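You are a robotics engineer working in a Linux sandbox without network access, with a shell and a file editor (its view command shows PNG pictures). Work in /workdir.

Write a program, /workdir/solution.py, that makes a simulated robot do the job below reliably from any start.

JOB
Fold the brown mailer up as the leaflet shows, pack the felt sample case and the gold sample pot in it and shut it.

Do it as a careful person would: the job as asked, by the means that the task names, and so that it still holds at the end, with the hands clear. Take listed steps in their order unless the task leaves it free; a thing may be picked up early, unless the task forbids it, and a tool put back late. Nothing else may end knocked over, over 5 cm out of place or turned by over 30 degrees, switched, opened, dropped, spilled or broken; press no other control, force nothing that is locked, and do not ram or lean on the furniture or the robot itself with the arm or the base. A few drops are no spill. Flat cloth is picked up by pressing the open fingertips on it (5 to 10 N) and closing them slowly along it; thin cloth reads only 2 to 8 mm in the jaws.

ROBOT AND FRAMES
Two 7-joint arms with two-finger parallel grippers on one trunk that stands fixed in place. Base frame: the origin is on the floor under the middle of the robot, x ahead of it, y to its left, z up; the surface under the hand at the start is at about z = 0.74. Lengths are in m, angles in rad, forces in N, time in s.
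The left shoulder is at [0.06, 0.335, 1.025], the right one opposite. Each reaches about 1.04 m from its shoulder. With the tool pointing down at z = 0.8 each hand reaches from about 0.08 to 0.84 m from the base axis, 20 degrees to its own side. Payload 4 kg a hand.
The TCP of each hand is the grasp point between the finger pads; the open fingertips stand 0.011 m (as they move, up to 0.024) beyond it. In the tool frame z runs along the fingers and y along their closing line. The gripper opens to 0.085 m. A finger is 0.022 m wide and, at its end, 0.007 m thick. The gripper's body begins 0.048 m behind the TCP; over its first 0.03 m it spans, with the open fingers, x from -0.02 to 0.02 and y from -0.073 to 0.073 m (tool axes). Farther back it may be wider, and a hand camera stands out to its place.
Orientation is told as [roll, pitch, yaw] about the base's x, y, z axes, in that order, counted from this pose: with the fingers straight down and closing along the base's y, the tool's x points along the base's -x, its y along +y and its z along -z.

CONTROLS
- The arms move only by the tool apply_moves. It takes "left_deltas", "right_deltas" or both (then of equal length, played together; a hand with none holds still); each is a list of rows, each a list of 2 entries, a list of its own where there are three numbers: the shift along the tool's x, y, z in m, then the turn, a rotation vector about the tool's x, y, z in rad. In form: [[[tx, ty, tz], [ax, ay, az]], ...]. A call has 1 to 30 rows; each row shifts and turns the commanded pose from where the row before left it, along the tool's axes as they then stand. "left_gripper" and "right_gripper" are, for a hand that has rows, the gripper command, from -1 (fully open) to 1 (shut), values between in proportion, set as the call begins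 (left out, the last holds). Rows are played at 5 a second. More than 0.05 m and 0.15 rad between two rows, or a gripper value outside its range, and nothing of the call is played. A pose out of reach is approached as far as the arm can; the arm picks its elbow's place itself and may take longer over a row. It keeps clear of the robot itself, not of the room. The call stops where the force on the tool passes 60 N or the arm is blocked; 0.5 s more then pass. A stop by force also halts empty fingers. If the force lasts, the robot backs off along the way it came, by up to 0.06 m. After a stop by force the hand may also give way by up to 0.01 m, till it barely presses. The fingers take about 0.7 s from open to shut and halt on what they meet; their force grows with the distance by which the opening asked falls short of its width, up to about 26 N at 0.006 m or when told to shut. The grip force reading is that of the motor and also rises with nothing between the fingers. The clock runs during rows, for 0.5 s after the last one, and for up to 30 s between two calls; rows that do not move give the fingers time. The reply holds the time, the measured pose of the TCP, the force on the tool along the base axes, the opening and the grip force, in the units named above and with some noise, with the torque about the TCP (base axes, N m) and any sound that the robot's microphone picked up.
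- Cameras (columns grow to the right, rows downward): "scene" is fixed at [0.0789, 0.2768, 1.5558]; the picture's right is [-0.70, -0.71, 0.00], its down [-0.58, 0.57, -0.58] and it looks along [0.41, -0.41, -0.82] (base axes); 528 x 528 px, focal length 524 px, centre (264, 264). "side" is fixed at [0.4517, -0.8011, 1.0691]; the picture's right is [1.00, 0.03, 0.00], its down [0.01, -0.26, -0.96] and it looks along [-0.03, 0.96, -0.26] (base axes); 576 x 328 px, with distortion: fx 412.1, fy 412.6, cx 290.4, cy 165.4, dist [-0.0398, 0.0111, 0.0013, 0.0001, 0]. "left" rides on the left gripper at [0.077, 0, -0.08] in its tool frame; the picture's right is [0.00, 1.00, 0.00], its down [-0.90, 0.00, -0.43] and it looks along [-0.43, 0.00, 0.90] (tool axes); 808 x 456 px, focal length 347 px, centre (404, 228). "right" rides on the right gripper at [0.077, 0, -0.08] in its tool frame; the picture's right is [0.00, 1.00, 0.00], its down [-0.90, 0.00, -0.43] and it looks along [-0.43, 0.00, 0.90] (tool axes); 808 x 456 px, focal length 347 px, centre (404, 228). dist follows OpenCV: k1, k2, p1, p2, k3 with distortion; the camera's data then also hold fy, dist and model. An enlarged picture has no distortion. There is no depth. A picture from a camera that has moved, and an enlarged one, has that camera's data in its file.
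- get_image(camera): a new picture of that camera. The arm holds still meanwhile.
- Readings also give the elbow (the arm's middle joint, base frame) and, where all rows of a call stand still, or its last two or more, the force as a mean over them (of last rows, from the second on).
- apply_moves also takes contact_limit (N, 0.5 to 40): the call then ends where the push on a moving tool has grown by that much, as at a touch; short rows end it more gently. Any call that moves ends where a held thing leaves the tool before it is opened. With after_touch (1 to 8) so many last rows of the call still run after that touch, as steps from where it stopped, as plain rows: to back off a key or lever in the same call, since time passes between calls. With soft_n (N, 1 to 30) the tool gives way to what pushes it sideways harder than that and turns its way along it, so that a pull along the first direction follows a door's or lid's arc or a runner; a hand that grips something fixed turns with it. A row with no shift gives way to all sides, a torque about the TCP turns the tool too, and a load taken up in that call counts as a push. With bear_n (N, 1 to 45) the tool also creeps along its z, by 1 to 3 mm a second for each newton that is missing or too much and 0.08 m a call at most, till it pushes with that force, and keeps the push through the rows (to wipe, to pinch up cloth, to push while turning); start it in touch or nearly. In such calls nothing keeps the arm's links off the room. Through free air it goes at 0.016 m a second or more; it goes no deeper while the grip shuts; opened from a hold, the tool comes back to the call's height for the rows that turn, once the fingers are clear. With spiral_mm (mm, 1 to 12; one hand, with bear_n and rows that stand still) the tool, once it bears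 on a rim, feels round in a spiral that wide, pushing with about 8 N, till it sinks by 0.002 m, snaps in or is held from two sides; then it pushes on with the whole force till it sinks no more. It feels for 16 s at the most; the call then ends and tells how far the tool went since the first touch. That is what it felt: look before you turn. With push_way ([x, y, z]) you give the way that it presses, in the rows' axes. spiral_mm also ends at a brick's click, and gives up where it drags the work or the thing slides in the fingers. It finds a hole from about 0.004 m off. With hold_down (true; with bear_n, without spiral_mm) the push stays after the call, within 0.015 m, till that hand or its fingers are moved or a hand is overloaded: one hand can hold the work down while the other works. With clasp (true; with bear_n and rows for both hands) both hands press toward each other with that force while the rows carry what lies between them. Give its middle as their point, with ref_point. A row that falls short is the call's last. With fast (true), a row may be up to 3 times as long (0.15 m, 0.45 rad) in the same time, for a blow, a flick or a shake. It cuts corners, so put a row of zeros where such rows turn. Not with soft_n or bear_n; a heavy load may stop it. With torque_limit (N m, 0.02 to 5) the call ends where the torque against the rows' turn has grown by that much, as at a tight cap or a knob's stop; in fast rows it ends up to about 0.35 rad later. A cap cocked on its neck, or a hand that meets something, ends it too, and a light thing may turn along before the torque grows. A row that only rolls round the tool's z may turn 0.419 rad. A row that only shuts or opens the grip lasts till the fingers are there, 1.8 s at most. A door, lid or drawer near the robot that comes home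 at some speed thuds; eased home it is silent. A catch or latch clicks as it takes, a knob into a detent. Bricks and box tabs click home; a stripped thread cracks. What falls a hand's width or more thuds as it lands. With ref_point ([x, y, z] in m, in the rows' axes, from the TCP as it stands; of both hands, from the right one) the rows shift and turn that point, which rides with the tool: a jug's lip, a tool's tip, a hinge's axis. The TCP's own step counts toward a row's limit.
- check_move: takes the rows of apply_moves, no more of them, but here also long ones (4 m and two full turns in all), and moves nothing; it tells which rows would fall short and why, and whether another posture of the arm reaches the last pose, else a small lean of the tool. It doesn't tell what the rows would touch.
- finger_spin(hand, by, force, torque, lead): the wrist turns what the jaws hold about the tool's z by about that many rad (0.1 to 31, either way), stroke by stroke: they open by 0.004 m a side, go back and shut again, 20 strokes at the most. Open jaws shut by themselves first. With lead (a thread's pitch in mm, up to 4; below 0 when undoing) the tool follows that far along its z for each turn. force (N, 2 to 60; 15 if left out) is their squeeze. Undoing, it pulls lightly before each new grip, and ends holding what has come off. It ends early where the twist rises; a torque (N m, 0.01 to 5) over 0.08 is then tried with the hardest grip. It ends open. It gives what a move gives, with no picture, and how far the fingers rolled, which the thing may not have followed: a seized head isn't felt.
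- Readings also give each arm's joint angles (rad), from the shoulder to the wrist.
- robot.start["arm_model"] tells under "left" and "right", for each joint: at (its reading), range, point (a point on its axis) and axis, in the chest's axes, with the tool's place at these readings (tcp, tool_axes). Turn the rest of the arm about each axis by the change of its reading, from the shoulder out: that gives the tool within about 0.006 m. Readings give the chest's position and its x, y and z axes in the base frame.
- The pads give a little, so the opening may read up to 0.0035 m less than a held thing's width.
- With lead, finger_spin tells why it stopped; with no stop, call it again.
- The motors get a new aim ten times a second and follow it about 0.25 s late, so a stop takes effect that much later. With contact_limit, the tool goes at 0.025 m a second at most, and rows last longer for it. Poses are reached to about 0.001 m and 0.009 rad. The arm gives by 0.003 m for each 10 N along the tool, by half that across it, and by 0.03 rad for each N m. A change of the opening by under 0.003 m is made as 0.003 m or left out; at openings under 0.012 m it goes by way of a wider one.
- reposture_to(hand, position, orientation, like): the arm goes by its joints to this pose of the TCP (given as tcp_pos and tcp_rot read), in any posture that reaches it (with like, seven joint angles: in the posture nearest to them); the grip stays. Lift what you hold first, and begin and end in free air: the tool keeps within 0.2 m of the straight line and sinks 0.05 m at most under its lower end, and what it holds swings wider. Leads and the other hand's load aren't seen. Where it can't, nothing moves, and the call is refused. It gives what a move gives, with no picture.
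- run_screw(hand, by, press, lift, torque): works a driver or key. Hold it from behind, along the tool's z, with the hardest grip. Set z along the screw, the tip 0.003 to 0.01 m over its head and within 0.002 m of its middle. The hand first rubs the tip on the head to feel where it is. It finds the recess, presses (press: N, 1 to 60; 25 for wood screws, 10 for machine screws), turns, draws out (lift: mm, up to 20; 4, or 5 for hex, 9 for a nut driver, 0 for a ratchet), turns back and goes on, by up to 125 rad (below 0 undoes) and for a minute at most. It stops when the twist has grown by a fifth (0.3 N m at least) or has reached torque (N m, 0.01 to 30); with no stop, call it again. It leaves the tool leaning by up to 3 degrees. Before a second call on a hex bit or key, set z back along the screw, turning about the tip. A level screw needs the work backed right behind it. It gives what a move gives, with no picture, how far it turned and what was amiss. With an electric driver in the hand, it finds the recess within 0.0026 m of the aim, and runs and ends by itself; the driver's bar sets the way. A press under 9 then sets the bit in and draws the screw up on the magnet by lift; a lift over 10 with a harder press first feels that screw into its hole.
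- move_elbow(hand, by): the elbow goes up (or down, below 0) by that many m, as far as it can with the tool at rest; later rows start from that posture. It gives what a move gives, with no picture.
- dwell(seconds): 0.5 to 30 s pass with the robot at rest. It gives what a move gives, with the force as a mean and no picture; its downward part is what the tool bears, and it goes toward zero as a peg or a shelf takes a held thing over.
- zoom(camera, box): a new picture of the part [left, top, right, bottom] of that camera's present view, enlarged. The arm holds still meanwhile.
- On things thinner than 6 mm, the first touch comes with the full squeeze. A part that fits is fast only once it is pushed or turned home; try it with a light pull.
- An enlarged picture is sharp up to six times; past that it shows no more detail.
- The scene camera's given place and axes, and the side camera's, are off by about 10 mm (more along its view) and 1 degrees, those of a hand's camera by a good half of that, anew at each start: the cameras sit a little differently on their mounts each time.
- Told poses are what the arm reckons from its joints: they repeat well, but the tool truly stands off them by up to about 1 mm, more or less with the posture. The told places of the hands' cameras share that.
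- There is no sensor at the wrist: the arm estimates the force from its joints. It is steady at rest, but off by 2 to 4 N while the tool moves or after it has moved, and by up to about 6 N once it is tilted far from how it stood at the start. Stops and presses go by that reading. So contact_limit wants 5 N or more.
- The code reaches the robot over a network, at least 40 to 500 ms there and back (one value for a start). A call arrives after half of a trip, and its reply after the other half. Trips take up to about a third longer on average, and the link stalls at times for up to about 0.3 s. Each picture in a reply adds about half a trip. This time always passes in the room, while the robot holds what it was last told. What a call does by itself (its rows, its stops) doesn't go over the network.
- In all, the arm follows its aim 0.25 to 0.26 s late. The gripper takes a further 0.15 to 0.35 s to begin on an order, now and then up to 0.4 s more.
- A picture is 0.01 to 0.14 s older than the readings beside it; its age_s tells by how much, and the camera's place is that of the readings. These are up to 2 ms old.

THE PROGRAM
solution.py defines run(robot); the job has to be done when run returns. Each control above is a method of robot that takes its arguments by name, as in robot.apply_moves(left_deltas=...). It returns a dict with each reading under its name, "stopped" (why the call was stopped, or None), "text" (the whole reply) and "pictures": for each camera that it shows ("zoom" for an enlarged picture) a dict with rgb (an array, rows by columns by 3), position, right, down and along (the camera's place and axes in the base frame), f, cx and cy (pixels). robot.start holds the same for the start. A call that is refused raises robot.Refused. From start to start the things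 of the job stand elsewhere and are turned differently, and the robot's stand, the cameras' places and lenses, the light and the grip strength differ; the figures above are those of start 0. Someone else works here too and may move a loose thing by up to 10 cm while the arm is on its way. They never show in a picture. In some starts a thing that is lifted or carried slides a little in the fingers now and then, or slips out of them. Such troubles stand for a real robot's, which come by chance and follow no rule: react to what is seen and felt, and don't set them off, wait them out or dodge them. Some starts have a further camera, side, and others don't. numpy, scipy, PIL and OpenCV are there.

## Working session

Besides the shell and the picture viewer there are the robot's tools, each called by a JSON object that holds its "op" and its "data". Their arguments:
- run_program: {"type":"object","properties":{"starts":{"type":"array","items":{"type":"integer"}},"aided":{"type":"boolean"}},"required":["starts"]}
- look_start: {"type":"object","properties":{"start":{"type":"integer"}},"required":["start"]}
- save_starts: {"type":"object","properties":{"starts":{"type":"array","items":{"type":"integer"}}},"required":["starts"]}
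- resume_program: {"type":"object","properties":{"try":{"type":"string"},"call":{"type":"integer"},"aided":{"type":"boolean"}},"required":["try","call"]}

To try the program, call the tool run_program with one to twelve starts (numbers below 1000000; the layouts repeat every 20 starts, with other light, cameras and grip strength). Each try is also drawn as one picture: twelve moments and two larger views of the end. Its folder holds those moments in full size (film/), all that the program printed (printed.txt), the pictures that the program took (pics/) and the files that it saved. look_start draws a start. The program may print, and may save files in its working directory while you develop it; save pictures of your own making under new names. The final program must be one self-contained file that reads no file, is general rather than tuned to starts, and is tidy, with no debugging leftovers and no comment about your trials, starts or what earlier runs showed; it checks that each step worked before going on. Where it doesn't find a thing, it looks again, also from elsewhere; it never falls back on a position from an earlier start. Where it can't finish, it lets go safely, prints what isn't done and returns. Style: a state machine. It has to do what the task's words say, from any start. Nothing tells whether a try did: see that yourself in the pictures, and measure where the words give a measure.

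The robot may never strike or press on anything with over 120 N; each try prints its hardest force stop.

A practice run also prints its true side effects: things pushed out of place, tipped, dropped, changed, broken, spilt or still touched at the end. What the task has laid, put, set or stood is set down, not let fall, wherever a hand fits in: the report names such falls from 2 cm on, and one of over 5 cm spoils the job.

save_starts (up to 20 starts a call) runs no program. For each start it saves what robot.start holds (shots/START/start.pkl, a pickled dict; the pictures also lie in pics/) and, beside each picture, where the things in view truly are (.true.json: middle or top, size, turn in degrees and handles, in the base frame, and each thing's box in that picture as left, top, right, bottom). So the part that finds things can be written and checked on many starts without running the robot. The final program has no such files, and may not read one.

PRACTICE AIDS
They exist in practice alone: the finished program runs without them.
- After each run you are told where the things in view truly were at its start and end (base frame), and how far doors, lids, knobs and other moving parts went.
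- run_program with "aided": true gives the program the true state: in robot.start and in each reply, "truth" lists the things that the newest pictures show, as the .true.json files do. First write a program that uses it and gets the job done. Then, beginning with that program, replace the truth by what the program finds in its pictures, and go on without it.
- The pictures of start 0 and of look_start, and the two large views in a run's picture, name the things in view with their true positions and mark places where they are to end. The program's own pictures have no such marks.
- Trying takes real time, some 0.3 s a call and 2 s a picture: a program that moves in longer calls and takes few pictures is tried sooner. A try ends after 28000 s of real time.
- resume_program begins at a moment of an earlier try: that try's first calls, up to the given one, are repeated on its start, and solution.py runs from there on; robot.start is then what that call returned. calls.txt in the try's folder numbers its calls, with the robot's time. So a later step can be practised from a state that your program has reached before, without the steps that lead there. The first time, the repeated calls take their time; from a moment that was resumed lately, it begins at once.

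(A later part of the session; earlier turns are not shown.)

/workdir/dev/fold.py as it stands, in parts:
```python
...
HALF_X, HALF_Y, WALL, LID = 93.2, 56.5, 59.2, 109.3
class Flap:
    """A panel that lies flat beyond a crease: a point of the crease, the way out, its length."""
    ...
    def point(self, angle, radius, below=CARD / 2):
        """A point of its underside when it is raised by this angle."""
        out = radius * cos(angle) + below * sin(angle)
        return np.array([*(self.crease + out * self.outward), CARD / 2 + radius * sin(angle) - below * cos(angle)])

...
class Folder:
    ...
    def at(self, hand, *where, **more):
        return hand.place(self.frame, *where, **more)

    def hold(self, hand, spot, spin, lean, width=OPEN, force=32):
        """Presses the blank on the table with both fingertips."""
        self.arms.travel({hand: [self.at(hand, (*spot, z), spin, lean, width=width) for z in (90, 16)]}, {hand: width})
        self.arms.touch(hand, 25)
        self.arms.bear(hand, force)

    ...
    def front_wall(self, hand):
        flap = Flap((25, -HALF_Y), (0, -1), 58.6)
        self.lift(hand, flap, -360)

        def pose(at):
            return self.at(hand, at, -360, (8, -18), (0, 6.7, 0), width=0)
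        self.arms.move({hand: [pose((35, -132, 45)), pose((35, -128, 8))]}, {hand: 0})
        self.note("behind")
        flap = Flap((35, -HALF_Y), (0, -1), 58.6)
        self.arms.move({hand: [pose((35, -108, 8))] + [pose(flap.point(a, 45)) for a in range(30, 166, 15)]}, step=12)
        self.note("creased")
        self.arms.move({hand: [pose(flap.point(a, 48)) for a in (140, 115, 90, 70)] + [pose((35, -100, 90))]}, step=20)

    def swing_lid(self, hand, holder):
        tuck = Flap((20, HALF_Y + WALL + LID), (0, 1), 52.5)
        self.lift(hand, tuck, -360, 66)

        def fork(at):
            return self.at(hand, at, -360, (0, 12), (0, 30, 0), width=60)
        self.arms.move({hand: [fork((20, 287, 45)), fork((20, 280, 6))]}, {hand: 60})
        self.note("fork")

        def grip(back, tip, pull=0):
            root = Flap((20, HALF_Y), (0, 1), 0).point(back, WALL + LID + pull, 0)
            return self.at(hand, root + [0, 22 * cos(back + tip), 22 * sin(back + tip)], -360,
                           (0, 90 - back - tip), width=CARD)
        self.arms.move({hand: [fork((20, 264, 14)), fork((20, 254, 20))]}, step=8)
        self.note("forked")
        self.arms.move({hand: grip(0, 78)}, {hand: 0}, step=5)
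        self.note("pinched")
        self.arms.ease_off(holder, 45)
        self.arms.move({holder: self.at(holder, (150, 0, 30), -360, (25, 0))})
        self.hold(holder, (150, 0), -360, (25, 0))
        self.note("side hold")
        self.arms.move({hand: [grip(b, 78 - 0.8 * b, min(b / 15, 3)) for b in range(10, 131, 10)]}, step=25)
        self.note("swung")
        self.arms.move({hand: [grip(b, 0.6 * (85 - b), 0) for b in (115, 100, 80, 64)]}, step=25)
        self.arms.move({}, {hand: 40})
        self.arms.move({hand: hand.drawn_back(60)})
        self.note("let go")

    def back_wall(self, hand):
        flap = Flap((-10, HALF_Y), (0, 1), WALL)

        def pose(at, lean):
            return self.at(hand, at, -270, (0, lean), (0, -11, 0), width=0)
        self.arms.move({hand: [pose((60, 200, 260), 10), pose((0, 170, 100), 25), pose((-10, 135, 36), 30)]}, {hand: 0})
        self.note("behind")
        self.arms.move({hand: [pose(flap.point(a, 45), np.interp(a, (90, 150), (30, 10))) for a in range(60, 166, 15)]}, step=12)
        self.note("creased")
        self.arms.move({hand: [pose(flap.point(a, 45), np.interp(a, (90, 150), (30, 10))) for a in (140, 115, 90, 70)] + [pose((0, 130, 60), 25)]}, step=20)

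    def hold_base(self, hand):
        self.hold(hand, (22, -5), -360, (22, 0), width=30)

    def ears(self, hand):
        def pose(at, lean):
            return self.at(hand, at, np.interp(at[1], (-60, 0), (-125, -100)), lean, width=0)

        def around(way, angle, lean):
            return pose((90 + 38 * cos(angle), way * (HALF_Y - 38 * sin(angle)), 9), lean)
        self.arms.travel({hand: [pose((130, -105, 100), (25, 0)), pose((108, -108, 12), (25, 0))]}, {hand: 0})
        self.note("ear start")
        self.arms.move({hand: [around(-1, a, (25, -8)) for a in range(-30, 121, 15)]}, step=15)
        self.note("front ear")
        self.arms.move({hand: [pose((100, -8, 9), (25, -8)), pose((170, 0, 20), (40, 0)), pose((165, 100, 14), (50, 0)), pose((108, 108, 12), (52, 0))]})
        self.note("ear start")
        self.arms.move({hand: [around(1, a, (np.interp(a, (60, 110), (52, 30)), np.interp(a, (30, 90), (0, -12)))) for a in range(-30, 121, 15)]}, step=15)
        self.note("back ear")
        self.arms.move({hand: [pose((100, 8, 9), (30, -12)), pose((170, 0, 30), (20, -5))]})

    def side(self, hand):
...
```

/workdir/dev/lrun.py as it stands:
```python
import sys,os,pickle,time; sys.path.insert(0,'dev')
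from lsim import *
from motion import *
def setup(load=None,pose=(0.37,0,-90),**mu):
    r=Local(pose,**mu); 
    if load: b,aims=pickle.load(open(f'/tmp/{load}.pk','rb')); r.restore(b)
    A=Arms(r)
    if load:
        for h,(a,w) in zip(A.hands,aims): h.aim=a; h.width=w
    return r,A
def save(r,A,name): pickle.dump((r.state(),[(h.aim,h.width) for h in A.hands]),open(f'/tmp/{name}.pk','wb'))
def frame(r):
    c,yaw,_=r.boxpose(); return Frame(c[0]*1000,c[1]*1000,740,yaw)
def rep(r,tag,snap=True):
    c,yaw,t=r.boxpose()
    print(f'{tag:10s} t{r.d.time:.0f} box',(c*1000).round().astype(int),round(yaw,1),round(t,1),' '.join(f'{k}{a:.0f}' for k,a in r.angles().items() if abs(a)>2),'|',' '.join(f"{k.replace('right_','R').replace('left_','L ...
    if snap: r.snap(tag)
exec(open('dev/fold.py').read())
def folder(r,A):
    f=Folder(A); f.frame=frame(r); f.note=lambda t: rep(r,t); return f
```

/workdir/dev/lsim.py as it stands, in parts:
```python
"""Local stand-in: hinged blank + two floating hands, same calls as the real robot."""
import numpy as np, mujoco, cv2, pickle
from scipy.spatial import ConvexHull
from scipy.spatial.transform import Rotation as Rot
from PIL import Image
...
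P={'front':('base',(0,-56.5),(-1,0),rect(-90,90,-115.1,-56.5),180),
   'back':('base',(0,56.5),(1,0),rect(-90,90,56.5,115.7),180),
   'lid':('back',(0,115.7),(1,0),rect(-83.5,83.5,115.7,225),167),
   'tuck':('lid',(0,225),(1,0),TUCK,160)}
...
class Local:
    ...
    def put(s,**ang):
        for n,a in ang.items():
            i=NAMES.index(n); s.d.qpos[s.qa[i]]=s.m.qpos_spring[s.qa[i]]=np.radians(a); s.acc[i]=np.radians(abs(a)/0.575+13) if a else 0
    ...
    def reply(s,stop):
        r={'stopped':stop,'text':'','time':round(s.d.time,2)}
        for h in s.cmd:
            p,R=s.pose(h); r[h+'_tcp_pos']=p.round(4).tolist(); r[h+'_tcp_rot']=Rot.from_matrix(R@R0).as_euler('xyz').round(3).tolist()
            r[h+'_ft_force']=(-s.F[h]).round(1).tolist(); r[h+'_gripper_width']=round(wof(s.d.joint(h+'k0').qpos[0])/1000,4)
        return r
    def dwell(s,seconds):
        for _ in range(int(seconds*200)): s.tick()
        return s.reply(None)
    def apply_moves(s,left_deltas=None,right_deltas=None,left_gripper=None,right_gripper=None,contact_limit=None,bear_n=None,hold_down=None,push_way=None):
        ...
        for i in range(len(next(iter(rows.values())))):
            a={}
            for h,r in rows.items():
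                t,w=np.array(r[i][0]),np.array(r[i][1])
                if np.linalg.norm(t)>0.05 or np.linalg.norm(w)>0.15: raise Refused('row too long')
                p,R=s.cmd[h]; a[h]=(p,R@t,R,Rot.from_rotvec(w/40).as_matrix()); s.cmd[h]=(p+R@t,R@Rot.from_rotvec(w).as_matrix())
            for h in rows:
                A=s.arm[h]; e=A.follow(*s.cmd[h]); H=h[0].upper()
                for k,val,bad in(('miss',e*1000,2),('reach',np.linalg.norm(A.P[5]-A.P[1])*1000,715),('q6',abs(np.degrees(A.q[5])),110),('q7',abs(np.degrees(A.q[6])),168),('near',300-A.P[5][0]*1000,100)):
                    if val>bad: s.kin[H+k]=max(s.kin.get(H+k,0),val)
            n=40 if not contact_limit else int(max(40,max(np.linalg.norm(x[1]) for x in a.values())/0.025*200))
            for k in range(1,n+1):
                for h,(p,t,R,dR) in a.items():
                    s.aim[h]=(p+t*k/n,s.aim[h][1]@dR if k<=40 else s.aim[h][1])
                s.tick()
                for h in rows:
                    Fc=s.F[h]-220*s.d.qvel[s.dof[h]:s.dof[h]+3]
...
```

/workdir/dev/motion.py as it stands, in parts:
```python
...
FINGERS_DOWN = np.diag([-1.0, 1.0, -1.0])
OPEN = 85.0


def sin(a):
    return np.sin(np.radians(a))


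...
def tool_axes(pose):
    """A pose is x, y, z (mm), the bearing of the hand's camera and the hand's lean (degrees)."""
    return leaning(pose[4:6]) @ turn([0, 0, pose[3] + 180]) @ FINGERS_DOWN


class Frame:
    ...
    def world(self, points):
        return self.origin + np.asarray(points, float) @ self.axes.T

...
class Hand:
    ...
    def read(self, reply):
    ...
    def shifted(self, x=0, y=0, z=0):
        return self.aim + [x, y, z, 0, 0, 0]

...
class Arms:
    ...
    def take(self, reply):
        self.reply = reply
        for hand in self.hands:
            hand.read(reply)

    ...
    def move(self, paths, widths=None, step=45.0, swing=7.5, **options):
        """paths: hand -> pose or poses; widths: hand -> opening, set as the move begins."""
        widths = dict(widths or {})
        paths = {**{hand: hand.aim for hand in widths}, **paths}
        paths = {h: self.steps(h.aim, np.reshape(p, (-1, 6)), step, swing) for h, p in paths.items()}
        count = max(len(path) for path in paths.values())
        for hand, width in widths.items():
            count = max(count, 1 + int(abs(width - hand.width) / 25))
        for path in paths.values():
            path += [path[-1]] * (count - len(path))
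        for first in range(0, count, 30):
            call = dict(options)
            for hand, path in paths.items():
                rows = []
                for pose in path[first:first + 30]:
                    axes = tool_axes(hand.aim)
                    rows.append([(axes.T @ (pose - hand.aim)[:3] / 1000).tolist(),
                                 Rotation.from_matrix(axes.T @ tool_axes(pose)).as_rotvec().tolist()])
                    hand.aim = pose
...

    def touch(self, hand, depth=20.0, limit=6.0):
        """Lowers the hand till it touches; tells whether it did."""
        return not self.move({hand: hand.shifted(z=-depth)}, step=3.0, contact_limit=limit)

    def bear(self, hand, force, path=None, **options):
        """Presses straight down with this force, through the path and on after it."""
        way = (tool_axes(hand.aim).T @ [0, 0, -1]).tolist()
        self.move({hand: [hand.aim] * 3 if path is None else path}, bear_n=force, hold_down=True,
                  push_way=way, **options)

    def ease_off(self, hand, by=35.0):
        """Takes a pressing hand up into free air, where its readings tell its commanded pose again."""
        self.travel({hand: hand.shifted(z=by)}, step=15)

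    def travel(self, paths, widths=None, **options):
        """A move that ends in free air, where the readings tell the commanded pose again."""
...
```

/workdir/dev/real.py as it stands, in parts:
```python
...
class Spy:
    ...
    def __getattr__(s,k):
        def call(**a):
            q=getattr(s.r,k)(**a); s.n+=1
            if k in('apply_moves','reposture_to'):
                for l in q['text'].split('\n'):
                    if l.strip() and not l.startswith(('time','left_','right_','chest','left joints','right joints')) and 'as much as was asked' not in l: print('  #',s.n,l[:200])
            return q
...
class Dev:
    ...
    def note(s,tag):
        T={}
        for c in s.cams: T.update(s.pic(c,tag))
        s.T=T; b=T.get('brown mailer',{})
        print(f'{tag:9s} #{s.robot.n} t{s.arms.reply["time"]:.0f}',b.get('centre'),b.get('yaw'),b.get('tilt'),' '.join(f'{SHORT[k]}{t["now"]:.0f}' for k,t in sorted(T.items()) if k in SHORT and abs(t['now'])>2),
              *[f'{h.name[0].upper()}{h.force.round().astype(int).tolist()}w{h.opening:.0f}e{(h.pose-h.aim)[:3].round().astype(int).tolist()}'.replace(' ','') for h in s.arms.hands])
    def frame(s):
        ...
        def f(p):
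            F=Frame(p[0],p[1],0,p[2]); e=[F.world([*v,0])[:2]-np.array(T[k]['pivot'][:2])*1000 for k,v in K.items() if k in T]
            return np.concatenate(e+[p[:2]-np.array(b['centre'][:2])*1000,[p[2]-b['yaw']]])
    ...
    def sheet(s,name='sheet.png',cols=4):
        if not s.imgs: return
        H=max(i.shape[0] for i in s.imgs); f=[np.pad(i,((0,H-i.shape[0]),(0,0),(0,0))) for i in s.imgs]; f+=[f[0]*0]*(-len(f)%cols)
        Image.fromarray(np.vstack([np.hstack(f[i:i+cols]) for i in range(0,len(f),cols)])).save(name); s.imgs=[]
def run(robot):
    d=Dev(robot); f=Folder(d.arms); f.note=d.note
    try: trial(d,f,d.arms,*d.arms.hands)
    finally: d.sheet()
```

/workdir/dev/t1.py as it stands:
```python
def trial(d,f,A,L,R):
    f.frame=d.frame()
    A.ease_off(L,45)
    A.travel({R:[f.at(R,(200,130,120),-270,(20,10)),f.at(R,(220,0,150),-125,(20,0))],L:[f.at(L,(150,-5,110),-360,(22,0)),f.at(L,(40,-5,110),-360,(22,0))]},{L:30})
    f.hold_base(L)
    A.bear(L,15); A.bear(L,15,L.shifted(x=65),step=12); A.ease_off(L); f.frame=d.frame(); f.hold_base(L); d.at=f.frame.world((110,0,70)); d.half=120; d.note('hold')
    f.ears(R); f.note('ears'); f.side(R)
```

View /workdir/start0/pics/000_scene.png

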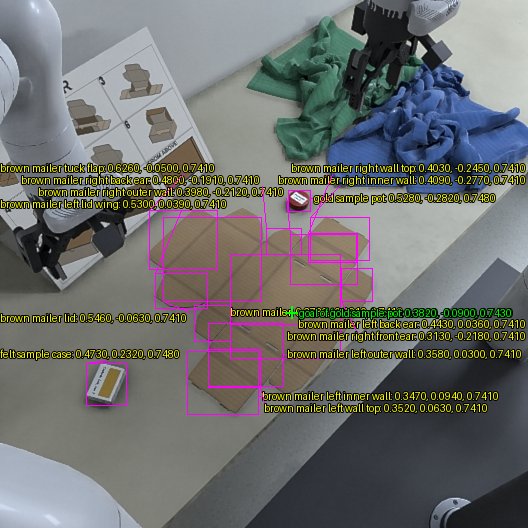

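```bash
cd /workdir; python - <<'E'
s=open('dev/motion.py').read()
s=s.replace('''import numpy as np
import cv2
''','''import re

import cv2
import numpy as np
''')
s=s.replace('''def sin(a):''','''class Trouble(Exception):
    """A step did not go as it should."""


def sin(a):''',1)
old=s[s.index("        for first in range(0, count, 30):"):s.index("    def touch(")]
new='''        first = 0
        while first < count:
            call = dict(options)
            for hand, path in paths.items():
                rows = []
                for pose in path[first:first + 30]:
                    axes = tool_axes(hand.aim)
                    rows.append([(axes.T @ (pose - hand.aim)[:3] / 1000).tolist(),
                                 Rotation.from_matrix(axes.T @ tool_axes(pose)).as_rotvec().tolist()])
                    hand.aim = pose
                call[hand.name + "_deltas"] = rows
                if hand in widths:
                    hand.width = widths.pop(hand)
                    call[hand.name + "_gripper"] = float(np.clip(1 - 2 * hand.width / OPEN, -1, 1))
            self.take(self.robot.apply_moves(**call))
            stop, text = self.reply["stopped"], self.reply["text"]
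            short = [hand for hand in paths if f"{hand.name} hand out of reach" in text]
            for hand in self.hands if stop else short:
                hand.aim = hand.pose.copy()
            if short and max(np.linalg.norm((h.pose - paths[h][first:first + 30][-1])[:3]) for h in short) > 4 and not stop:
                raise Trouble(f"the {short[0].name} hand does not reach")
            if not stop:
                first += 30
            elif "left the tool" in stop:
                done = first + int(re.search(r"stopped in row (\\d+)", text).group(1)) - 1
                return self.move({h: path[done:] for h, path in paths.items()}, None, step * 1.05, swing * 1.05, **options)
            elif "contact_limit" in options and "passed its limit" not in stop:
                return False
            else:
                raise Trouble(stop)
        return True

'''
s=s.replace(old,new)
open('dev/motion.py','w').write(s)
s=open('dev/real.py').read()
s=s.replace("'as much as was asked' not in l:","'as much as was asked' not in l and 'stops so far' not in l:")
s=s.replace("""    try: trial(d,f,d.arms,*d.arms.hands)
""","""    try: trial(d,f,d.arms,*d.arms.hands)
    except Trouble as e: print('TROUBLE',e); d.note('trouble')
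""")
open('dev/real.py','w').write(s)
s=open('dev/lsim.py').read()
s=s.replace("""('near',300-A.P[5][0]*1000,100)):""","""('near',300-A.P[5][0]*1000,100),('min',300-np.linalg.norm(A.P[5]-A.P[1])*1000,45)):""")
open('dev/lsim.py','w').write(s)
E
grep -h "stopped" runs/0*/printed.txt | sed 's/.*stopped/stopped/' | sed 's/[0-9]\+/N/g' | sort | uniq -c
cat > dev/l2.py <<'E'
from lrun import *
import sys
r,A=setup(pose=(float(sys.argv[1]),float(sys.argv[2]),-90)); L,R=A.hands; f=folder(r,A)
r.put(front=75,back=68,tuck=15,rfe=-16,lfe=-16)
r.views=[(25,20)]; r.kw=dict(scale=1100,at=(60,0,90))
A.move({R:f.at(R,(150,-60,150),-90),L:f.at(L,(80,-20,150),-360,(20,0))})
f.hold_base(L); f.ears(R); f.note('ears'); save(r,A,'ears'); f.side(R)
r.sheet()
E
python dev/l2.py 0.44 0
```

```text
      3 stopped in row N (left hand): the force on the tool changed by as much as was asked; the commanded pose now lies on the row's line, as far along as the tool got
      2 stopped in row N (left hand): the held thing left the tool; the commanded pose is now the measured one
      9 stopped in row N (right hand): the force on the tool changed by as much as was asked; the commanded pose now lies on the row's line, as far along as the tool got
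      3 stopped in row N (right hand): the force on the tool passed its limit at N N (the readings are from after the stop); the commanded pose is now the measured one
ear start  t16 box [440   0 741] -90.0 0.0 front75 back65 tuck15 rfe-16 lfe-16 | Lpad0:base=9 Lpad1:base=11
front ear  t19 box [440   0 741] -90.0 0.0 front76 back65 tuck15 rfe137 lfe-16 | Lpad0:base=9 Lpad1:base=11 Rback0:rfe=1 Rpad0:rfe=2
ear start  t21 box [440   0 741] -90.0 0.0 front76 back65 tuck15 rfe73 lfe-16 | Lpad0:base=9 Lpad1:base=9 Rpad0:rfe=2 Rback0:rfe=0 Rcoup0:rwing=1
back ear   t24 box [440   0 741] -90.0 0.0 front76 back55 tuck15 rfe72 rbe123 lfe-16 | Lpad0:base=9 Lpad1:base=11 Rpad0:rbe=1 Rback0:rbe=1
ears       t26 box [440   0 741] -90.0 0.0 front76 back64 lid-2 tuck15 rfe72 rbe64 lfe-16 | Lpad0:base=9 Lpad1:base=11 Rback0:rbe=1
lifted     t33 box [440   1 741] -89.9 0.0 front73 back61 lid-2 tuck15 rfe85 rbe82 rout77 rtop-38 rin-48 lfe-16 | Lpad0:base=10 Lpad1:base=11 Rpad1:table=6 Rpad1:rin=6 Rpad0:rout=1
behind     t36 box [440   1 741] -89.8 0.0 front74 back63 lid-2 tuck15 rfe73 rbe64 rout36 rtop-15 rin-20 lfe-16 | Lpad0:base=10 Lpad1:base=10 Rpad1:rin=2
up         t38 box [440   1 741] -89.8 0.0 front73 back61 lid-2 tuck15 rfe80 rbe74 rout63 rin-8 lfe-16 | Lpad0:base=10 Lpad1:base=10 Rback0:rin=1 Rfoll0:rin=3
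up         t40 box [440   1 741] -89.7 0.0 front73 back61 lid-2 tuck15 rfe88 rbe87 rout86 rtop32 lfe-16 | Lpad0:base=10 Lpad1:base=10 Rback0:rin=1 Rfoll0:rin=3 Rpad0:rin=1
over       t41 box [440   1 741] -89.7 0.0 front73 back61 lid-2 tuck15 rfe88 rbe87 rout85 rtop58 rin19 lfe-16 | Lpad0:base=10 Lpad1:base=10 Rpad0:rin=2
down       t43 box [440   1 741] -89.7 0.0 front73 back62 lid-2 tuck15 rfe88 rbe88 rout87 rtop57 rin75 lfe-16 | Lpad0:base=10 Lpad1:base=10 Rpad0:rin=5 Rpad1:rtop=37 Rpad1:rout=53
down       t43 box [440   1 741] -89.6 0.0 front74 back62 tuck15 rfe89 rbe88 rout88 rtop49 rin98 lfe-16 | Lpad0:base=9 Lpad1:base=9 Rpad0:rin=7
pinch      t45 box [440   1 741] -89.7 0.0 front76 back62 lid-2 tuck15 rfe89 rbe90 rout89 rtop76 rin104 lfe-16 | Lpad0:base=9 Lpad1:base=9 Rpad0:rin=18 Rknuckle1:rout=4 Rpad1:rout=44
rolled     t47 box [440   1 741] -89.6 0.0 front77 back62 tuck15 rfe89 rbe88 rout87 rtop67 rin86 lfe-16 | Lpad0:base=10 Lpad1:base=10 Rpad1:rout=16 Rpad0:rin=13
```

```bash
cd /workdir; python - <<'E'
s=open('dev/motion.py').read()
s=s.replace('''    def ease_off(''','''    def press_to(self, hand, goal, limit=47.0):
        """Makes up for the arm's give till the hand is at the goal or pushes with the limit."""
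        for _ in range(5):
            miss = (goal - hand.pose)[:3]
            room = (limit - np.linalg.norm(hand.force)) / STIFFNESS
            size = np.linalg.norm(miss)
            if size < 1.2 or room < 1.5:
                break
            self.move({hand: hand.shifted(*(miss * min(1.4, room / size)))}, step=4)
        return np.linalg.norm((goal - hand.pose)[:3])

    def ease_off(''')
s=s.replace("OPEN = 85.0\n","OPEN = 85.0\nSTIFFNESS = 2.1\n")
open('dev/motion.py','w').write(s)
s=open('dev/fold.py').read()
old=s[s.index("        flap = Flap((35, -HALF_Y), (0, -1), 58.6)"):s.index("    def swing_lid")]
new='''        self.arms.move({hand: pose((35, -108, 8))}, step=12)
        self.crease_front(hand)

    def crease_front(self, hand):
        def pose(at):
            return self.at(hand, at, -360, (10, -8), (0, 6.7, 0), width=0)
        flap = Flap((25, -HALF_Y), (0, -1), 58.6)
        self.arms.move({hand: [pose(flap.point(a, 48)) for a in (*range(30, 151, 15), 163)]}, step=12)
        self.arms.press_to(hand, pose(flap.point(163, 48)))
        self.note("creased")
        self.arms.move({hand: [pose(flap.point(a, 48)) for a in (140, 115, 90, 70)] + [pose((25, -100, 90))]}, step=20)

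'''
s=s.replace(old,new)
s=s.replace('''for a in range(60, 166, 15)]}, step=12)
        self.note("creased")
''','''for a in (*range(60, 151, 15), 163)]}, step=12)
        self.arms.press_to(hand, pose(flap.point(163, 45), 10))
        self.note("creased")
''')
open('dev/fold.py','w').write(s)
E
cat > dev/t1.py <<'E'
def trial(d,f,A,L,R):
    f.frame=d.frame()
    A.ease_off(L,45)
    f.hold(L,(175,0),-360,(25,0))
    flap = Flap((-10, HALF_Y), (0, 1), WALL)
    def pose(at, lean): return f.at(R, at, -270, (0, lean), (0, -11, 0), width=0)
    A.move({R: [pose(flap.point(a, 48), np.interp(a, (90, 150), (25, 10))) for a in (*range(60, 151, 15), 163)]}, step=12); d.note('pre')
    A.press_to(R, pose(flap.point(163, 48), 10)); d.note('creased')
    A.move({R: [pose(flap.point(a, 45), np.interp(a, (90, 150), (25, 10))) for a in (140, 115, 90, 70)] + [pose((0, 130, 60), 25)]}, step=20); d.note('rest')
    A.ease_off(L,45)
    A.travel({R:[f.at(R,(200,130,120),-270,(20,10)),f.at(R,(220,0,150),-360,(0,0))],L:[f.at(L,(150,-5,110),-360,(22,0)),f.at(L,(40,-5,110),-360,(22,0))]},{L:30})
    f.frame=d.frame(); f.hold_base(L)
    A.bear(L,15); A.bear(L,15,L.shifted(x=85),step=12); A.ease_off(L); f.frame=d.frame()
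    A.travel({L:[f.at(L,(40,-5,110),-360,(22,0)),f.at(L,(175,-5,110),-360,(22,0))]}); f.hold(L,(175,0),-360,(25,0))
    A.travel({R:[f.at(R,(100,-110,110),-360,(10,-8)),f.at(R,(25,-115,90),-360,(10,-8)),f.at(R,(25,-110,30),-360,(10,-8))]})
    f.crease_front(R); d.note('rest')
    A.ease_off(L,45)
    A.travel({R:[f.at(R,(150,-110,120),-360,(10,0)),f.at(R,(200,-60,150),-125,(10,0))],L:[f.at(L,(150,-5,110),-360,(22,0)),f.at(L,(40,-5,110),-360,(22,0))]},{L:30})
    f.frame=d.frame(); f.hold_base(L); d.at=f.frame.world((110,0,70)); d.half=120; d.note('hold')
E
cat dev/motion.py dev/fold.py dev/real.py dev/t1.py > solution.py
```

```text
(no output)
```

{"op": "resume_program", "data": {"try": "021_start14", "call": 62, "aided": true}}

```text
start 14: the program ran to its end; ended at 169 s after 57 calls; force stops 0; side effects: assay box is still touched; picture: runs/023_start14/film.png
truly, at the start (base frame, m): brown mailer middle [0.466, -0.018, 0.741], turned -97.0 degrees; felt sample case middle [0.491, 0.345, 0.748], turned 49.0 degrees; brown mailer inside top [0.47, -0.018, 0.743], turned -97.0 degrees; gold sample pot middle [0.426, -0.306, 0.748], turned 153.0 degrees; brown mailer left inner wall middle [0.488, 0.169, 0.741], turned to 0.0 degrees (shut 90.0, open 0.0); brown mailer left wall top middle [0.484, 0.137, 0.741], turned to 0.0 degrees (shut 90.0, open 0.0); brown mailer left outer wall middle [0.481, 0.105, 0.741], turned to -0.0 degrees (shut 90.0, open 0.0); brown mailer left back ear middle [0.564, 0.087, 0.741], turned to 0.0 degrees (shut 90.0, open 0.0); brown mailer left front ear middle [0.396, 0.106, 0.741], turned to -0.0 degrees (shut 90.0, open 0.0); brown mailer left lid wing middle [0.649, 0.066, 0.741], turned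 to 0.0 degrees (shut 90.0, open 0.0); brown mailer right inner wall middle [0.445, -0.205, 0.741], turned to 0.0 degrees (shut 90.0, open 0.0); brown mailer right wall top middle [0.448, -0.172, 0.741], turned to 0.0 degrees (shut 90.0, open 0.0); brown mailer back wall middle [0.552, -0.028, 0.741], turned to -0.0 degrees (shut 90.0, open 0.0); brown mailer right outer wall middle [0.452, -0.14, 0.741], turned to -0.0 degrees (shut 90.0, open 0.0); brown mailer right back ear middle [0.537, -0.141, 0.741], turned to 0.0 degrees (shut 90.0, open 0.0); brown mailer front wall middle [0.381, -0.008, 0.741], turned to 0.0 degrees (shut 90.0, open 0.0)
truly, at the end (base frame, m): brown mailer middle [0.437, -0.022, 0.741], turned -99.0 degrees; felt sample case middle [0.491, 0.345, 0.748], turned 49.0 degrees; brown mailer inside top [0.441, -0.023, 0.743], turned -99.0 degrees; gold sample pot middle [0.426, -0.306, 0.748], turned 153.0 degrees; brown mailer front wall middle [0.38, -0.014, 0.771], turned to 88.1 degrees (shut 90.0, open 0.0); brown mailer back wall middle [0.498, -0.032, 0.771], turned to 78.8 degrees (shut 90.0, open 0.0); brown mailer left outer wall middle [0.455, 0.099, 0.742], turned to 0.2 degrees (shut 90.0, open 0.0); brown mailer left front ear middle [0.38, 0.096, 0.769], turned to -40.8 degrees (shut 90.0, open 0.0); brown mailer left back ear middle [0.526, 0.077, 0.767], turned to -28.7 degrees (shut 90.0, open 0.0); brown mailer lid middle [0.515, -0.034, 0.853], turned to -0.6 degrees (shut 90.0, open 0.0); brown mailer left wall top middle [0.46, 0.132, 0.742], turned to -0.6 degrees (shut 90.0, open 0.0); brown mailer left lid wing middle [0.531, 0.068, 0.854], turned to 0.1 degrees (shut 90.0, open 0.0); brown mailer right outer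 wall middle [0.418, -0.144, 0.742], turned to 0.4 degrees (shut 90.0, open 0.0); brown mailer right front ear middle [0.347, -0.119, 0.769], turned to -40.8 degrees (shut 90.0, open 0.0); brown mailer left inner wall middle [0.465, 0.164, 0.742], turned to 0.5 degrees (shut 90.0, open 0.0); brown mailer right back ear middle [0.493, -0.144, 0.767], turned to -28.7 degrees (shut 90.0, open 0.0)
truly, parts that move: brown mailer left inner wall turns from 90 (shut) to 0 (open) degrees: 0 at the start, 0 to 1.1 on the way, 0.5 at the end; brown mailer left wall top turns from 90 (shut) to 0 (open) degrees: 0 at the start, -0.8 to 0 on the way, -0.6 at the end; brown mailer left outer wall turns from 90 (shut) to 0 (open) degrees: -0 at the start, -0.1 to 0.3 on the way, 0.2 at the end; brown mailer left back ear turns from 90 (shut) to 0 (open) degrees: 0 at the start, -77.5 to 0 on the way, -28.7 at the end; brown mailer left front ear turns from 90 (shut) to 0 (open) degrees: -0 at the start, -78.8 to -0 on the way, -40.8 at the end; brown mailer left lid wing turns from 90 (shut) to 0 (open) degrees: 0 at the start, 0 to 0.3 on the way, 0.1 at the end; brown mailer right inner wall turns from 90 (shut) to 0 (open) degrees: 0 at the start, 0 to 0 on the way, -0 at the end; brown mailer right wall top turns from 90 (shut) to 0 (open) degrees: 0 at the start, 0 to 0 on the way, 0 at the end
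frame [365.8  -6.3 -90.2]
pre       #10 t103 [0.366, -0.006, 0.741] -90.0 0 back143 front75 lbe-11 lfe-16 rbe-11 L[0,2,31]w86e[0,-1,-1] R[9,-7,26]w0e[9,0,15]
creased   #16 t109 [0.366, -0.006, 0.741] -90.0 0 back163 front71 lbe-78 lfe-16 lid-11 rbe-78 L[0,2,31]w86e[0,0,-1] R[9,-8,36]w0e[11,0,20]
rest      #18 t112 [0.366, -0.006, 0.742] -90.0 0 back94 front70 lbe-38 lfe-16 rbe-38 tuck15 L[0,2,31]w86e[0,-1,-1] R[1,0,0]w0e[0,0,0]
frame [371.1 -17.9 -94.1]
  # 28 stopped in row 5 (left hand): the held thing left the tool; the commanded pose is now the measured one
frame [434.  -22.1 -99.7]
creased   #45 t149 [0.437, -0.023, 0.741] -99.0 0 back79 front163 lbe-29 lfe-79 rbe-29 rfe-79 L[-4,2,31]w86e[2,0,-1] R[4,-9,35]w0e[9,0,19]
rest      #47 t152 [0.437, -0.023, 0.742] -99.0 0 back79 front94 lbe-29 lfe-41 rfe-41 L[-4,2,32]w86e[2,0,-1] R[-1,-2,-2]w0e[-1,-1,0]
frame [437.1 -22.3 -99. ]
hold      #57 t168 [0.437, -0.022, 0.741] -99.0 0 back79 front88 lbe-29 lfe-41 rbe-29 rfe-41 L[-5,6,28]w31e[1,0,-1] R[0,-1,-1]w0e[0,0,0]
```

```bash
cd /workdir; grep -n "back wall turns\|front wall turns" runs/023_start14/printed.txt | head; ls runs/023_start14 runs/023_start14/film; tail -60 runs/023_start14/calls.txt | tr '\n' ';'
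```

```text
runs/023_start14:
calls.txt
film
film.png
pics
printed.txt
sheet.png
solution.py

runs/023_start14/film:
00_89s.png
01_92s.png
02_98s.png
03_109s.png
04_115s.png
05_120s.png
06_127s.png
07_131s.png
08_140s.png
09_162s.png
10_164s.png
11_169s.png
60 88.7 s apply_moves;61 88.9 s zoom;62 91.5 s apply_moves;63 91.8 s get_image;64 92.0 s get_image;65 93.6 s apply_moves;66 94.5 s apply_moves;67 95.9 s apply_moves;68 97.7 s apply_moves;69 99.0 s apply_moves;70 103.3 s apply_moves;71 103.5 s get_image;72 103.7 s zoom;73 105.1 s apply_moves;74 106.2 s apply_moves;75 107.1 s apply_moves;76 108.0 s apply_moves;77 108.8 s apply_moves;78 109.0 s zoom;79 112.3 s apply_moves;80 112.5 s zoom;81 114.0 s apply_moves;82 114.9 s apply_moves;83 119.2 s apply_moves;84 119.4 s get_image;85 119.6 s get_image;86 120.9 s apply_moves;87 122.7 s apply_moves;88 124.0 s apply_moves;89 125.2 s apply_moves;90 126.7 s apply_moves;91 128.4 s apply_moves;92 129.7 s apply_moves;93 130.5 s apply_moves;94 130.7 s get_image;95 130.9 s get_image;96 132.9 s apply_moves;97 134.7 s apply_moves;98 136.5 s apply_moves;99 137.8 s apply_moves;100 140.0 s apply_moves;101 144.3 s apply_moves;102 145.6 s apply_moves;103 146.5 s apply_moves;104 147.3 s apply_moves;105 148.4 s apply_moves;106 149.4 s apply_moves;107 149.6 s zoom;108 152.5 s apply_moves;109 152.7 s zoom;110 154.2 s apply_moves;111 155.1 s apply_moves;112 161.8 s apply_moves;113 163.4 s apply_moves;114 163.6 s get_image;115 163.8 s get_image;116 165.2 s apply_moves;117 167.1 s apply_moves;118 168.4 s apply_moves;119 168.5 s zoom;
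```

View /workdir/runs/023_start14/film.png

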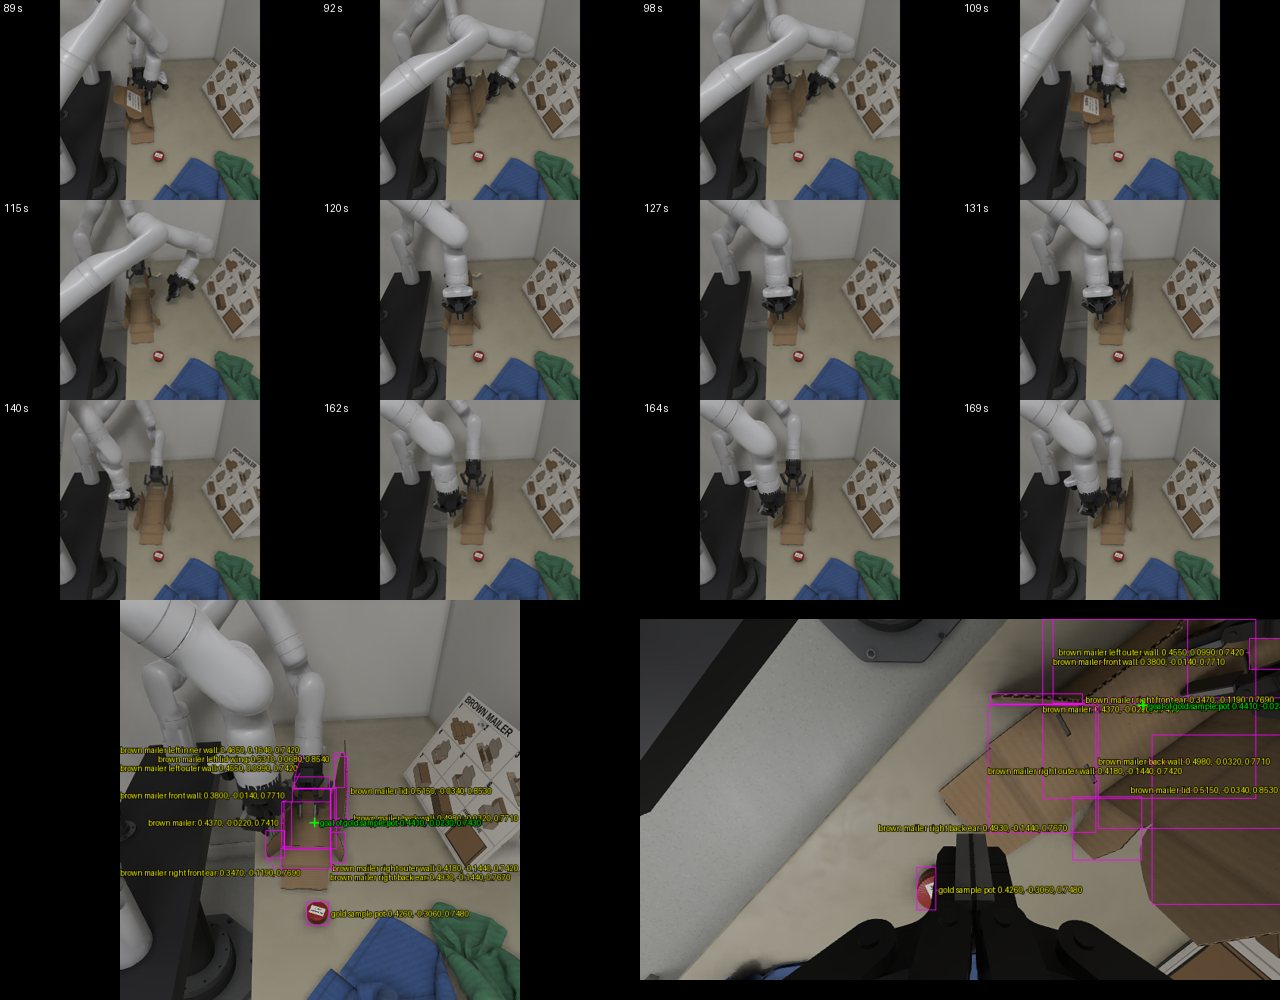

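```bash
cd /workdir; cat > dev/t1.py <<'E'
def trial(d,f,A,L,R):
    f.frame=d.frame(); d.note('0')
    for t in (0.5,1,2,4,8,16):
        A.take(d.robot.dwell(seconds=t)); d.note('w')
    A.ease_off(L,45); d.note('L up')
    A.travel({R:[f.at(R,(200,130,120),-270,(20,10))]}); d.note('R out')
    A.travel({R:[f.at(R,(220,0,150),-360,(0,0))]}); d.note('R spun')
    A.travel({L:[f.at(L,(150,-5,110),-360,(22,0))]},{L:30}); d.note('L up')
    A.travel({L:[f.at(L,(40,-5,110),-360,(22,0))]}); d.note('L in')
E
cat dev/motion.py dev/fold.py dev/real.py dev/t1.py > solution.py
```

```text
(no output)
```

{"op": "resume_program", "data": {"try": "023_start14", "call": 79, "aided": true}}

```text
start 14: the program ran to its end; ended at 162 s after 27 calls; force stops 0; side effects: none; picture: runs/024_start14/film.png
truly, at the start (base frame, m): brown mailer middle [0.466, -0.018, 0.741], turned -97.0 degrees; felt sample case middle [0.491, 0.345, 0.748], turned 49.0 degrees; brown mailer inside top [0.47, -0.018, 0.743], turned -97.0 degrees; gold sample pot middle [0.426, -0.306, 0.748], turned 153.0 degrees; brown mailer left inner wall middle [0.488, 0.169, 0.741], turned to 0.0 degrees (shut 90.0, open 0.0); brown mailer left wall top middle [0.484, 0.137, 0.741], turned to 0.0 degrees (shut 90.0, open 0.0); brown mailer left outer wall middle [0.481, 0.105, 0.741], turned to -0.0 degrees (shut 90.0, open 0.0); brown mailer left back ear middle [0.564, 0.087, 0.741], turned to 0.0 degrees (shut 90.0, open 0.0); brown mailer left front ear middle [0.396, 0.106, 0.741], turned to -0.0 degrees (shut 90.0, open 0.0); brown mailer left lid wing middle [0.649, 0.066, 0.741], turned to 0.0 degrees (shut 90.0, open 0.0); brown mailer right inner wall middle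 [0.445, -0.205, 0.741], turned to 0.0 degrees (shut 90.0, open 0.0); brown mailer right wall top middle [0.448, -0.172, 0.741], turned to 0.0 degrees (shut 90.0, open 0.0); brown mailer back wall middle [0.552, -0.028, 0.741], turned to -0.0 degrees (shut 90.0, open 0.0); brown mailer right outer wall middle [0.452, -0.14, 0.741], turned to -0.0 degrees (shut 90.0, open 0.0); brown mailer right back ear middle [0.537, -0.141, 0.741], turned to 0.0 degrees (shut 90.0, open 0.0); brown mailer front wall middle [0.381, -0.008, 0.741], turned to 0.0 degrees (shut 90.0, open 0.0)
truly, at the end (base frame, m): brown mailer middle [0.372, -0.017, 0.742], turned -95.0 degrees; felt sample case middle [0.491, 0.345, 0.748], turned 49.0 degrees; brown mailer inside top [0.376, -0.018, 0.743], turned -95.0 degrees; gold sample pot middle [0.426, -0.306, 0.748], turned 153.0 degrees; brown mailer left lid wing middle [0.436, 0.081, 0.856], turned to 0.2 degrees (shut 90.0, open 0.0); brown mailer lid middle [0.427, -0.022, 0.856], turned to -0.0 degrees (shut 90.0, open 0.0); brown mailer tuck flap middle [0.42, -0.022, 0.935], turned to 15.3 degrees (shut 90.0, open 0.0); brown mailer right lid wing middle [0.418, -0.125, 0.856], turned to 0.2 degrees (shut 90.0, open 0.0); brown mailer front wall middle [0.306, -0.012, 0.769], turned to 70.5 degrees (shut 90.0, open 0.0); brown mailer left front ear middle [0.31, 0.102, 0.766], turned to -16.2 degrees (shut 90.0, open 0.0); brown mailer back wall middle [0.428, -0.022, 0.771], turned to 90.5 degrees (shut 90.0, open 0.0); brown mailer left back ear middle [0.453, 0.086, 0.77], turned to -37.7 degrees (shut 90.0, open 0.0); brown mailer left outer wall middle [0.383, 0.105, 0.742], turned to -0.0 degrees (shut 90.0, open 0.0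); brown mailer left wall top middle [0.386, 0.138, 0.742], turned to -0.6 degrees (shut 90.0, open 0.0); brown mailer right inner wall middle [0.356, -0.205, 0.742], turned to -0.0 degrees (shut 90.0, open 0.0); brown mailer right wall top middle [0.359, -0.173, 0.742], turned to 0.0 degrees (shut 90.0, open 0.0)
truly, parts that move: brown mailer left inner wall turns from 90 (shut) to 0 (open) degrees: 0 at the start, 0 to 1.1 on the way, 0.6 at the end; brown mailer left wall top turns from 90 (shut) to 0 (open) degrees: 0 at the start, -0.8 to 0 on the way, -0.6 at the end; brown mailer left outer wall turns from 90 (shut) to 0 (open) degrees: -0 at the start, -0.1 to -0 on the way, -0 at the end; brown mailer left back ear turns from 90 (shut) to 0 (open) degrees: 0 at the start, -77.5 to 0 on the way, -37.7 at the end; brown mailer left front ear turns from 90 (shut) to 0 (open) degrees: -0 at the start, -16.3 to -0 on the way, -16.2 at the end; brown mailer left lid wing turns from 90 (shut) to 0 (open) degrees: 0 at the start, 0 to 0.3 on the way, 0.2 at the end; brown mailer right inner wall turns from 90 (shut) to 0 (open) degrees: 0 at the start, 0 to 0 on the way, -0 at the end; brown mailer right wall top turns from 90 (shut) to 0 (open) degrees: 0 at the start, 0 to 0 on the way, 0 at the end
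frame [365.7  -6.1 -90.4]
0         #4 t112 [0.366, -0.006, 0.742] -90.0 0 back94 front70 lbe-38 lfe-16 rbe-38 tuck15 L[0,2,31]w86e[0,0,0] R[1,0,0]w0e[0,0,0]
w         #6 t114 [0.366, -0.006, 0.742] -90.0 0 back94 front70 lbe-38 lfe-16 rbe-38 tuck15 L[0,2,31]w86e[0,0,0] R[1,0,0]w0e[0,0,0]
w         #8 t116 [0.366, -0.006, 0.742] -90.0 0 back94 front70 lbe-38 lfe-16 rbe-38 tuck15 L[-1,2,31]w86e[0,0,0] R[0,0,0]w0e[0,0,0]
w         #10 t119 [0.366, -0.006, 0.742] -90.0 0 back94 front70 lbe-38 lfe-16 rbe-38 tuck15 L[0,2,31]w86e[0,0,0] R[0,0,0]w0e[0,0,0]
w         #12 t124 [0.366, -0.006, 0.742] -90.0 0 back94 front70 lbe-38 lfe-16 rbe-38 tuck15 L[0,2,31]w86e[0,0,0] R[0,0,1]w0e[0,0,0]
w         #14 t133 [0.366, -0.006, 0.742] -90.0 0 back94 front70 lbe-38 lfe-16 rbe-38 tuck15 L[-1,2,32]w86e[0,0,0] R[1,0,0]w0e[0,0,0]
w         #16 t150 [0.366, -0.006, 0.742] -90.0 0 back94 front70 lbe-38 lfe-16 rbe-38 tuck15 L[-1,2,31]w86e[0,0,0] R[1,0,0]w0e[0,0,0]
L up      #19 t153 [0.366, -0.006, 0.742] -90.0 0 back93 front70 lbe-38 lfe-16 rbe-38 tuck15 L[0,1,-2]w85e[0,0,0] R[2,0,0]w0e[0,0,0]
R out     #21 t155 [0.366, -0.006, 0.742] -90.0 0 back93 front70 lbe-38 lfe-16 rbe-38 L[-1,1,0]w85e[0,0,0] R[0,0,-1]w0e[0,-1,0]
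R spun    #23 t159 [0.366, -0.006, 0.742] -90.0 0 back93 front70 lbe-38 lfe-16 L[-1,1,0]w85e[0,0,0] R[1,-2,0]w0e[0,0,0]
L up      #25 t160 [0.366, -0.006, 0.742] -90.0 0 back93 lbe-38 lfe-16 tuck15 L[0,1,-2]w30e[0,1,0] R[1,-1,0]w0e[0,0,-1]
L in      #27 t162 [0.372, -0.017, 0.742] -95.0 0 back90 front70 lbe-38 lfe-16 tuck15 L[0,1,1]w30e[1,0,-1] R[1,-2,0]w0e[0,0,-1]
```

```bash
cd /workdir; cat > dev/t1.py <<'E'
def trial(d,f,A,L,R):
    f.frame=d.frame(); d.at=f.frame.world((110,0,70)); d.half=120; d.note('hold')
    f.ears(R); f.note('ears'); f.side(R)
E
python - <<'E'
s=open('dev/fold.py').read()
s=s.replace('''self.arms.travel({hand: [pose((130, -105, 100), (25, 0)), pose((108, -108, 12), (25, 0))]}, {hand: 0})''','''self.arms.travel({hand: [pose((100, -125, 100), (15, 0)), pose((92, -112, 12), (15, 0))]}, {hand: 0})''')
s=s.replace('''[around(-1, a, (25, -8)) for a in range(-30, 121, 15)]''','''[around(-1, a, (np.interp(a, (0, 90), (15, 22)), -5)) for a in range(-60, 121, 15)]''')
s=s.replace('''pose((165, 100, 14), (50, 0)), pose((108, 108, 12), (52, 0))]})''','''pose((165, 105, 14), (50, 0)), pose((110, 122, 12), (52, 0))]})''')
s=s.replace('''(0, -12)))) for a in range(-30, 121, 15)]''','''(0, -12)))) for a in range(-60, 121, 15)]''')
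open('dev/fold.py','w').write(s)
s=open('dev/l2.py').read()
s=s.replace("front=75,back=68,tuck=15,rfe=-16,lfe=-16","front=88,back=86,tuck=15,rfe=-40,lfe=-40,rbe=-38,lbe=-38").replace("float(sys.argv[2]),-90)","float(sys.argv[2]),float(sys.argv[3]))")
s=s.replace("A.move({R:f.at(R,(150,-60,150),-90),L:f.at(L,(80,-20,150),-360,(20,0))})","A.move({R:f.at(R,(200,-60,150),-125),L:f.at(L,(200,-20,150),-360,(20,0))})\nA.move({L:f.at(L,(40,-20,150),-360,(20,-8))},{L:30})")
open('dev/l2.py','w').write(s)
E
python dev/l2.py 0.437 -0.022 -99
```

```text
ear start  t16 box [437 -22 741] -99.0 0.0 front87 back85 tuck15 rfe-40 rbe-38 lfe-40 lbe-38 | Lcoup0:lid=0 Lcoup1:front=0 Lpad0:base=9 Lpad1:base=11
front ear  t20 box [437 -22 741] -99.0 0.0 front87 back85 tuck15 rfe139 rbe-38 lfe-40 lbe-38 | Lpad0:base=9 Lpad1:base=11 Lcoup1:front=1 Rfoll0:rfe=2 Rback0:rfe=2 Rpad0:rfe=2
ear start  t22 box [437 -22 741] -99.0 0.0 front87 back85 tuck15 rfe74 rbe-38 lfe-40 lbe-38 | Lpad0:base=9 Lpad1:base=10 Rpad0:rfe=1 Lcoup1:front=0 Lcoup0:lid=0 Rback0:rfe=0
back ear   t26 box [437 -22 741] -99.0 0.0 front87 back85 tuck15 rfe73 rbe133 lfe-40 lbe-38 | Lpad0:base=9 Lpad1:base=11 Lcoup0:lid=1 Rpad1:rbe=4 Rpad0:rbe=3 !Rmiss=48
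ears       t27 box [437 -22 741] -99.0 0.0 front87 back85 tuck15 rfe73 rbe70 lfe-40 lbe-38 | Lpad0:base=9 Lpad1:base=11 Rpad0:rbe=2 Rback0:rbe=0
lifted     t34 box [437 -21 741] -98.9 0.0 front84 back82 tuck15 rfe87 rbe87 rout77 rtop-39 rin-47 lfe-40 lbe-38 | Lpad0:base=10 Lpad1:base=11 Lcoup0:lid=0 Rpad1:table=6 Rpad1:rin=5 Rpad0:rout=2
behind     t37 box [437 -21 741] -98.9 0.0 front85 back82 tuck15 rfe78 rbe73 rout33 rtop-15 rin-20 lfe-40 lbe-38 | Lpad0:base=10 Lpad1:base=10 Rpad1:rin=1
up         t39 box [437 -21 741] -98.9 0.0 front84 back82 tuck15 rfe85 rbe84 rout64 rin-8 lfe-40 lbe-38 | Lpad0:base=10 Lpad1:base=10 Rback0:rin=1 Rfoll0:rin=2
up         t41 box [437 -21 741] -98.9 0.0 front85 back82 tuck15 rfe90 rbe89 rout90 rtop22 lfe-40 lbe-38 | Lpad0:base=10 Lpad1:base=10 Rback0:rin=2 Rfoll0:rin=4 Rpad0:rin=1
over       t42 box [437 -21 741] -98.8 0.0 front86 back82 tuck15 rfe89 rbe89 rout90 rtop60 rin10 lfe-40 lbe-38 | Lpad0:base=10 Lpad1:base=10 Rpad0:rin=2
down       t44 box [437 -21 741] -98.8 0.0 front86 back83 tuck15 rfe89 rbe89 rout85 rtop70 rin65 lfe-40 lbe-38 | Lpad0:base=10 Lpad1:base=10 Rpad0:rin=2 Rpad1:rout=4
down       t45 box [437 -21 741] -98.8 0.0 front86 back83 tuck15 rfe89 rbe89 rout87 rtop78 rin71 lfe-40 lbe-38 | Lpad0:base=10 Lpad1:base=10 Rpad1:rout=3 Rpad0:rin=2
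pinch      t46 box [437 -21 741] -98.8 0.0 front87 back83 tuck15 rfe89 rbe89 rout89 rtop91 rin90 lfe-40 lbe-38 | Lpad0:base=10 Lpad1:base=10 Rpad0:rin=28 Rpad1:rout=17
rolled     t48 box [437 -21 741] -98.8 0.0 front87 back83 tuck15 rfe90 rbe90 rout90 rtop90 rin90 lfe-40 lbe-38 | Lpad0:base=10 Lpad1:base=10 Rpad1:rout=14 Rpad0:rin=28
```

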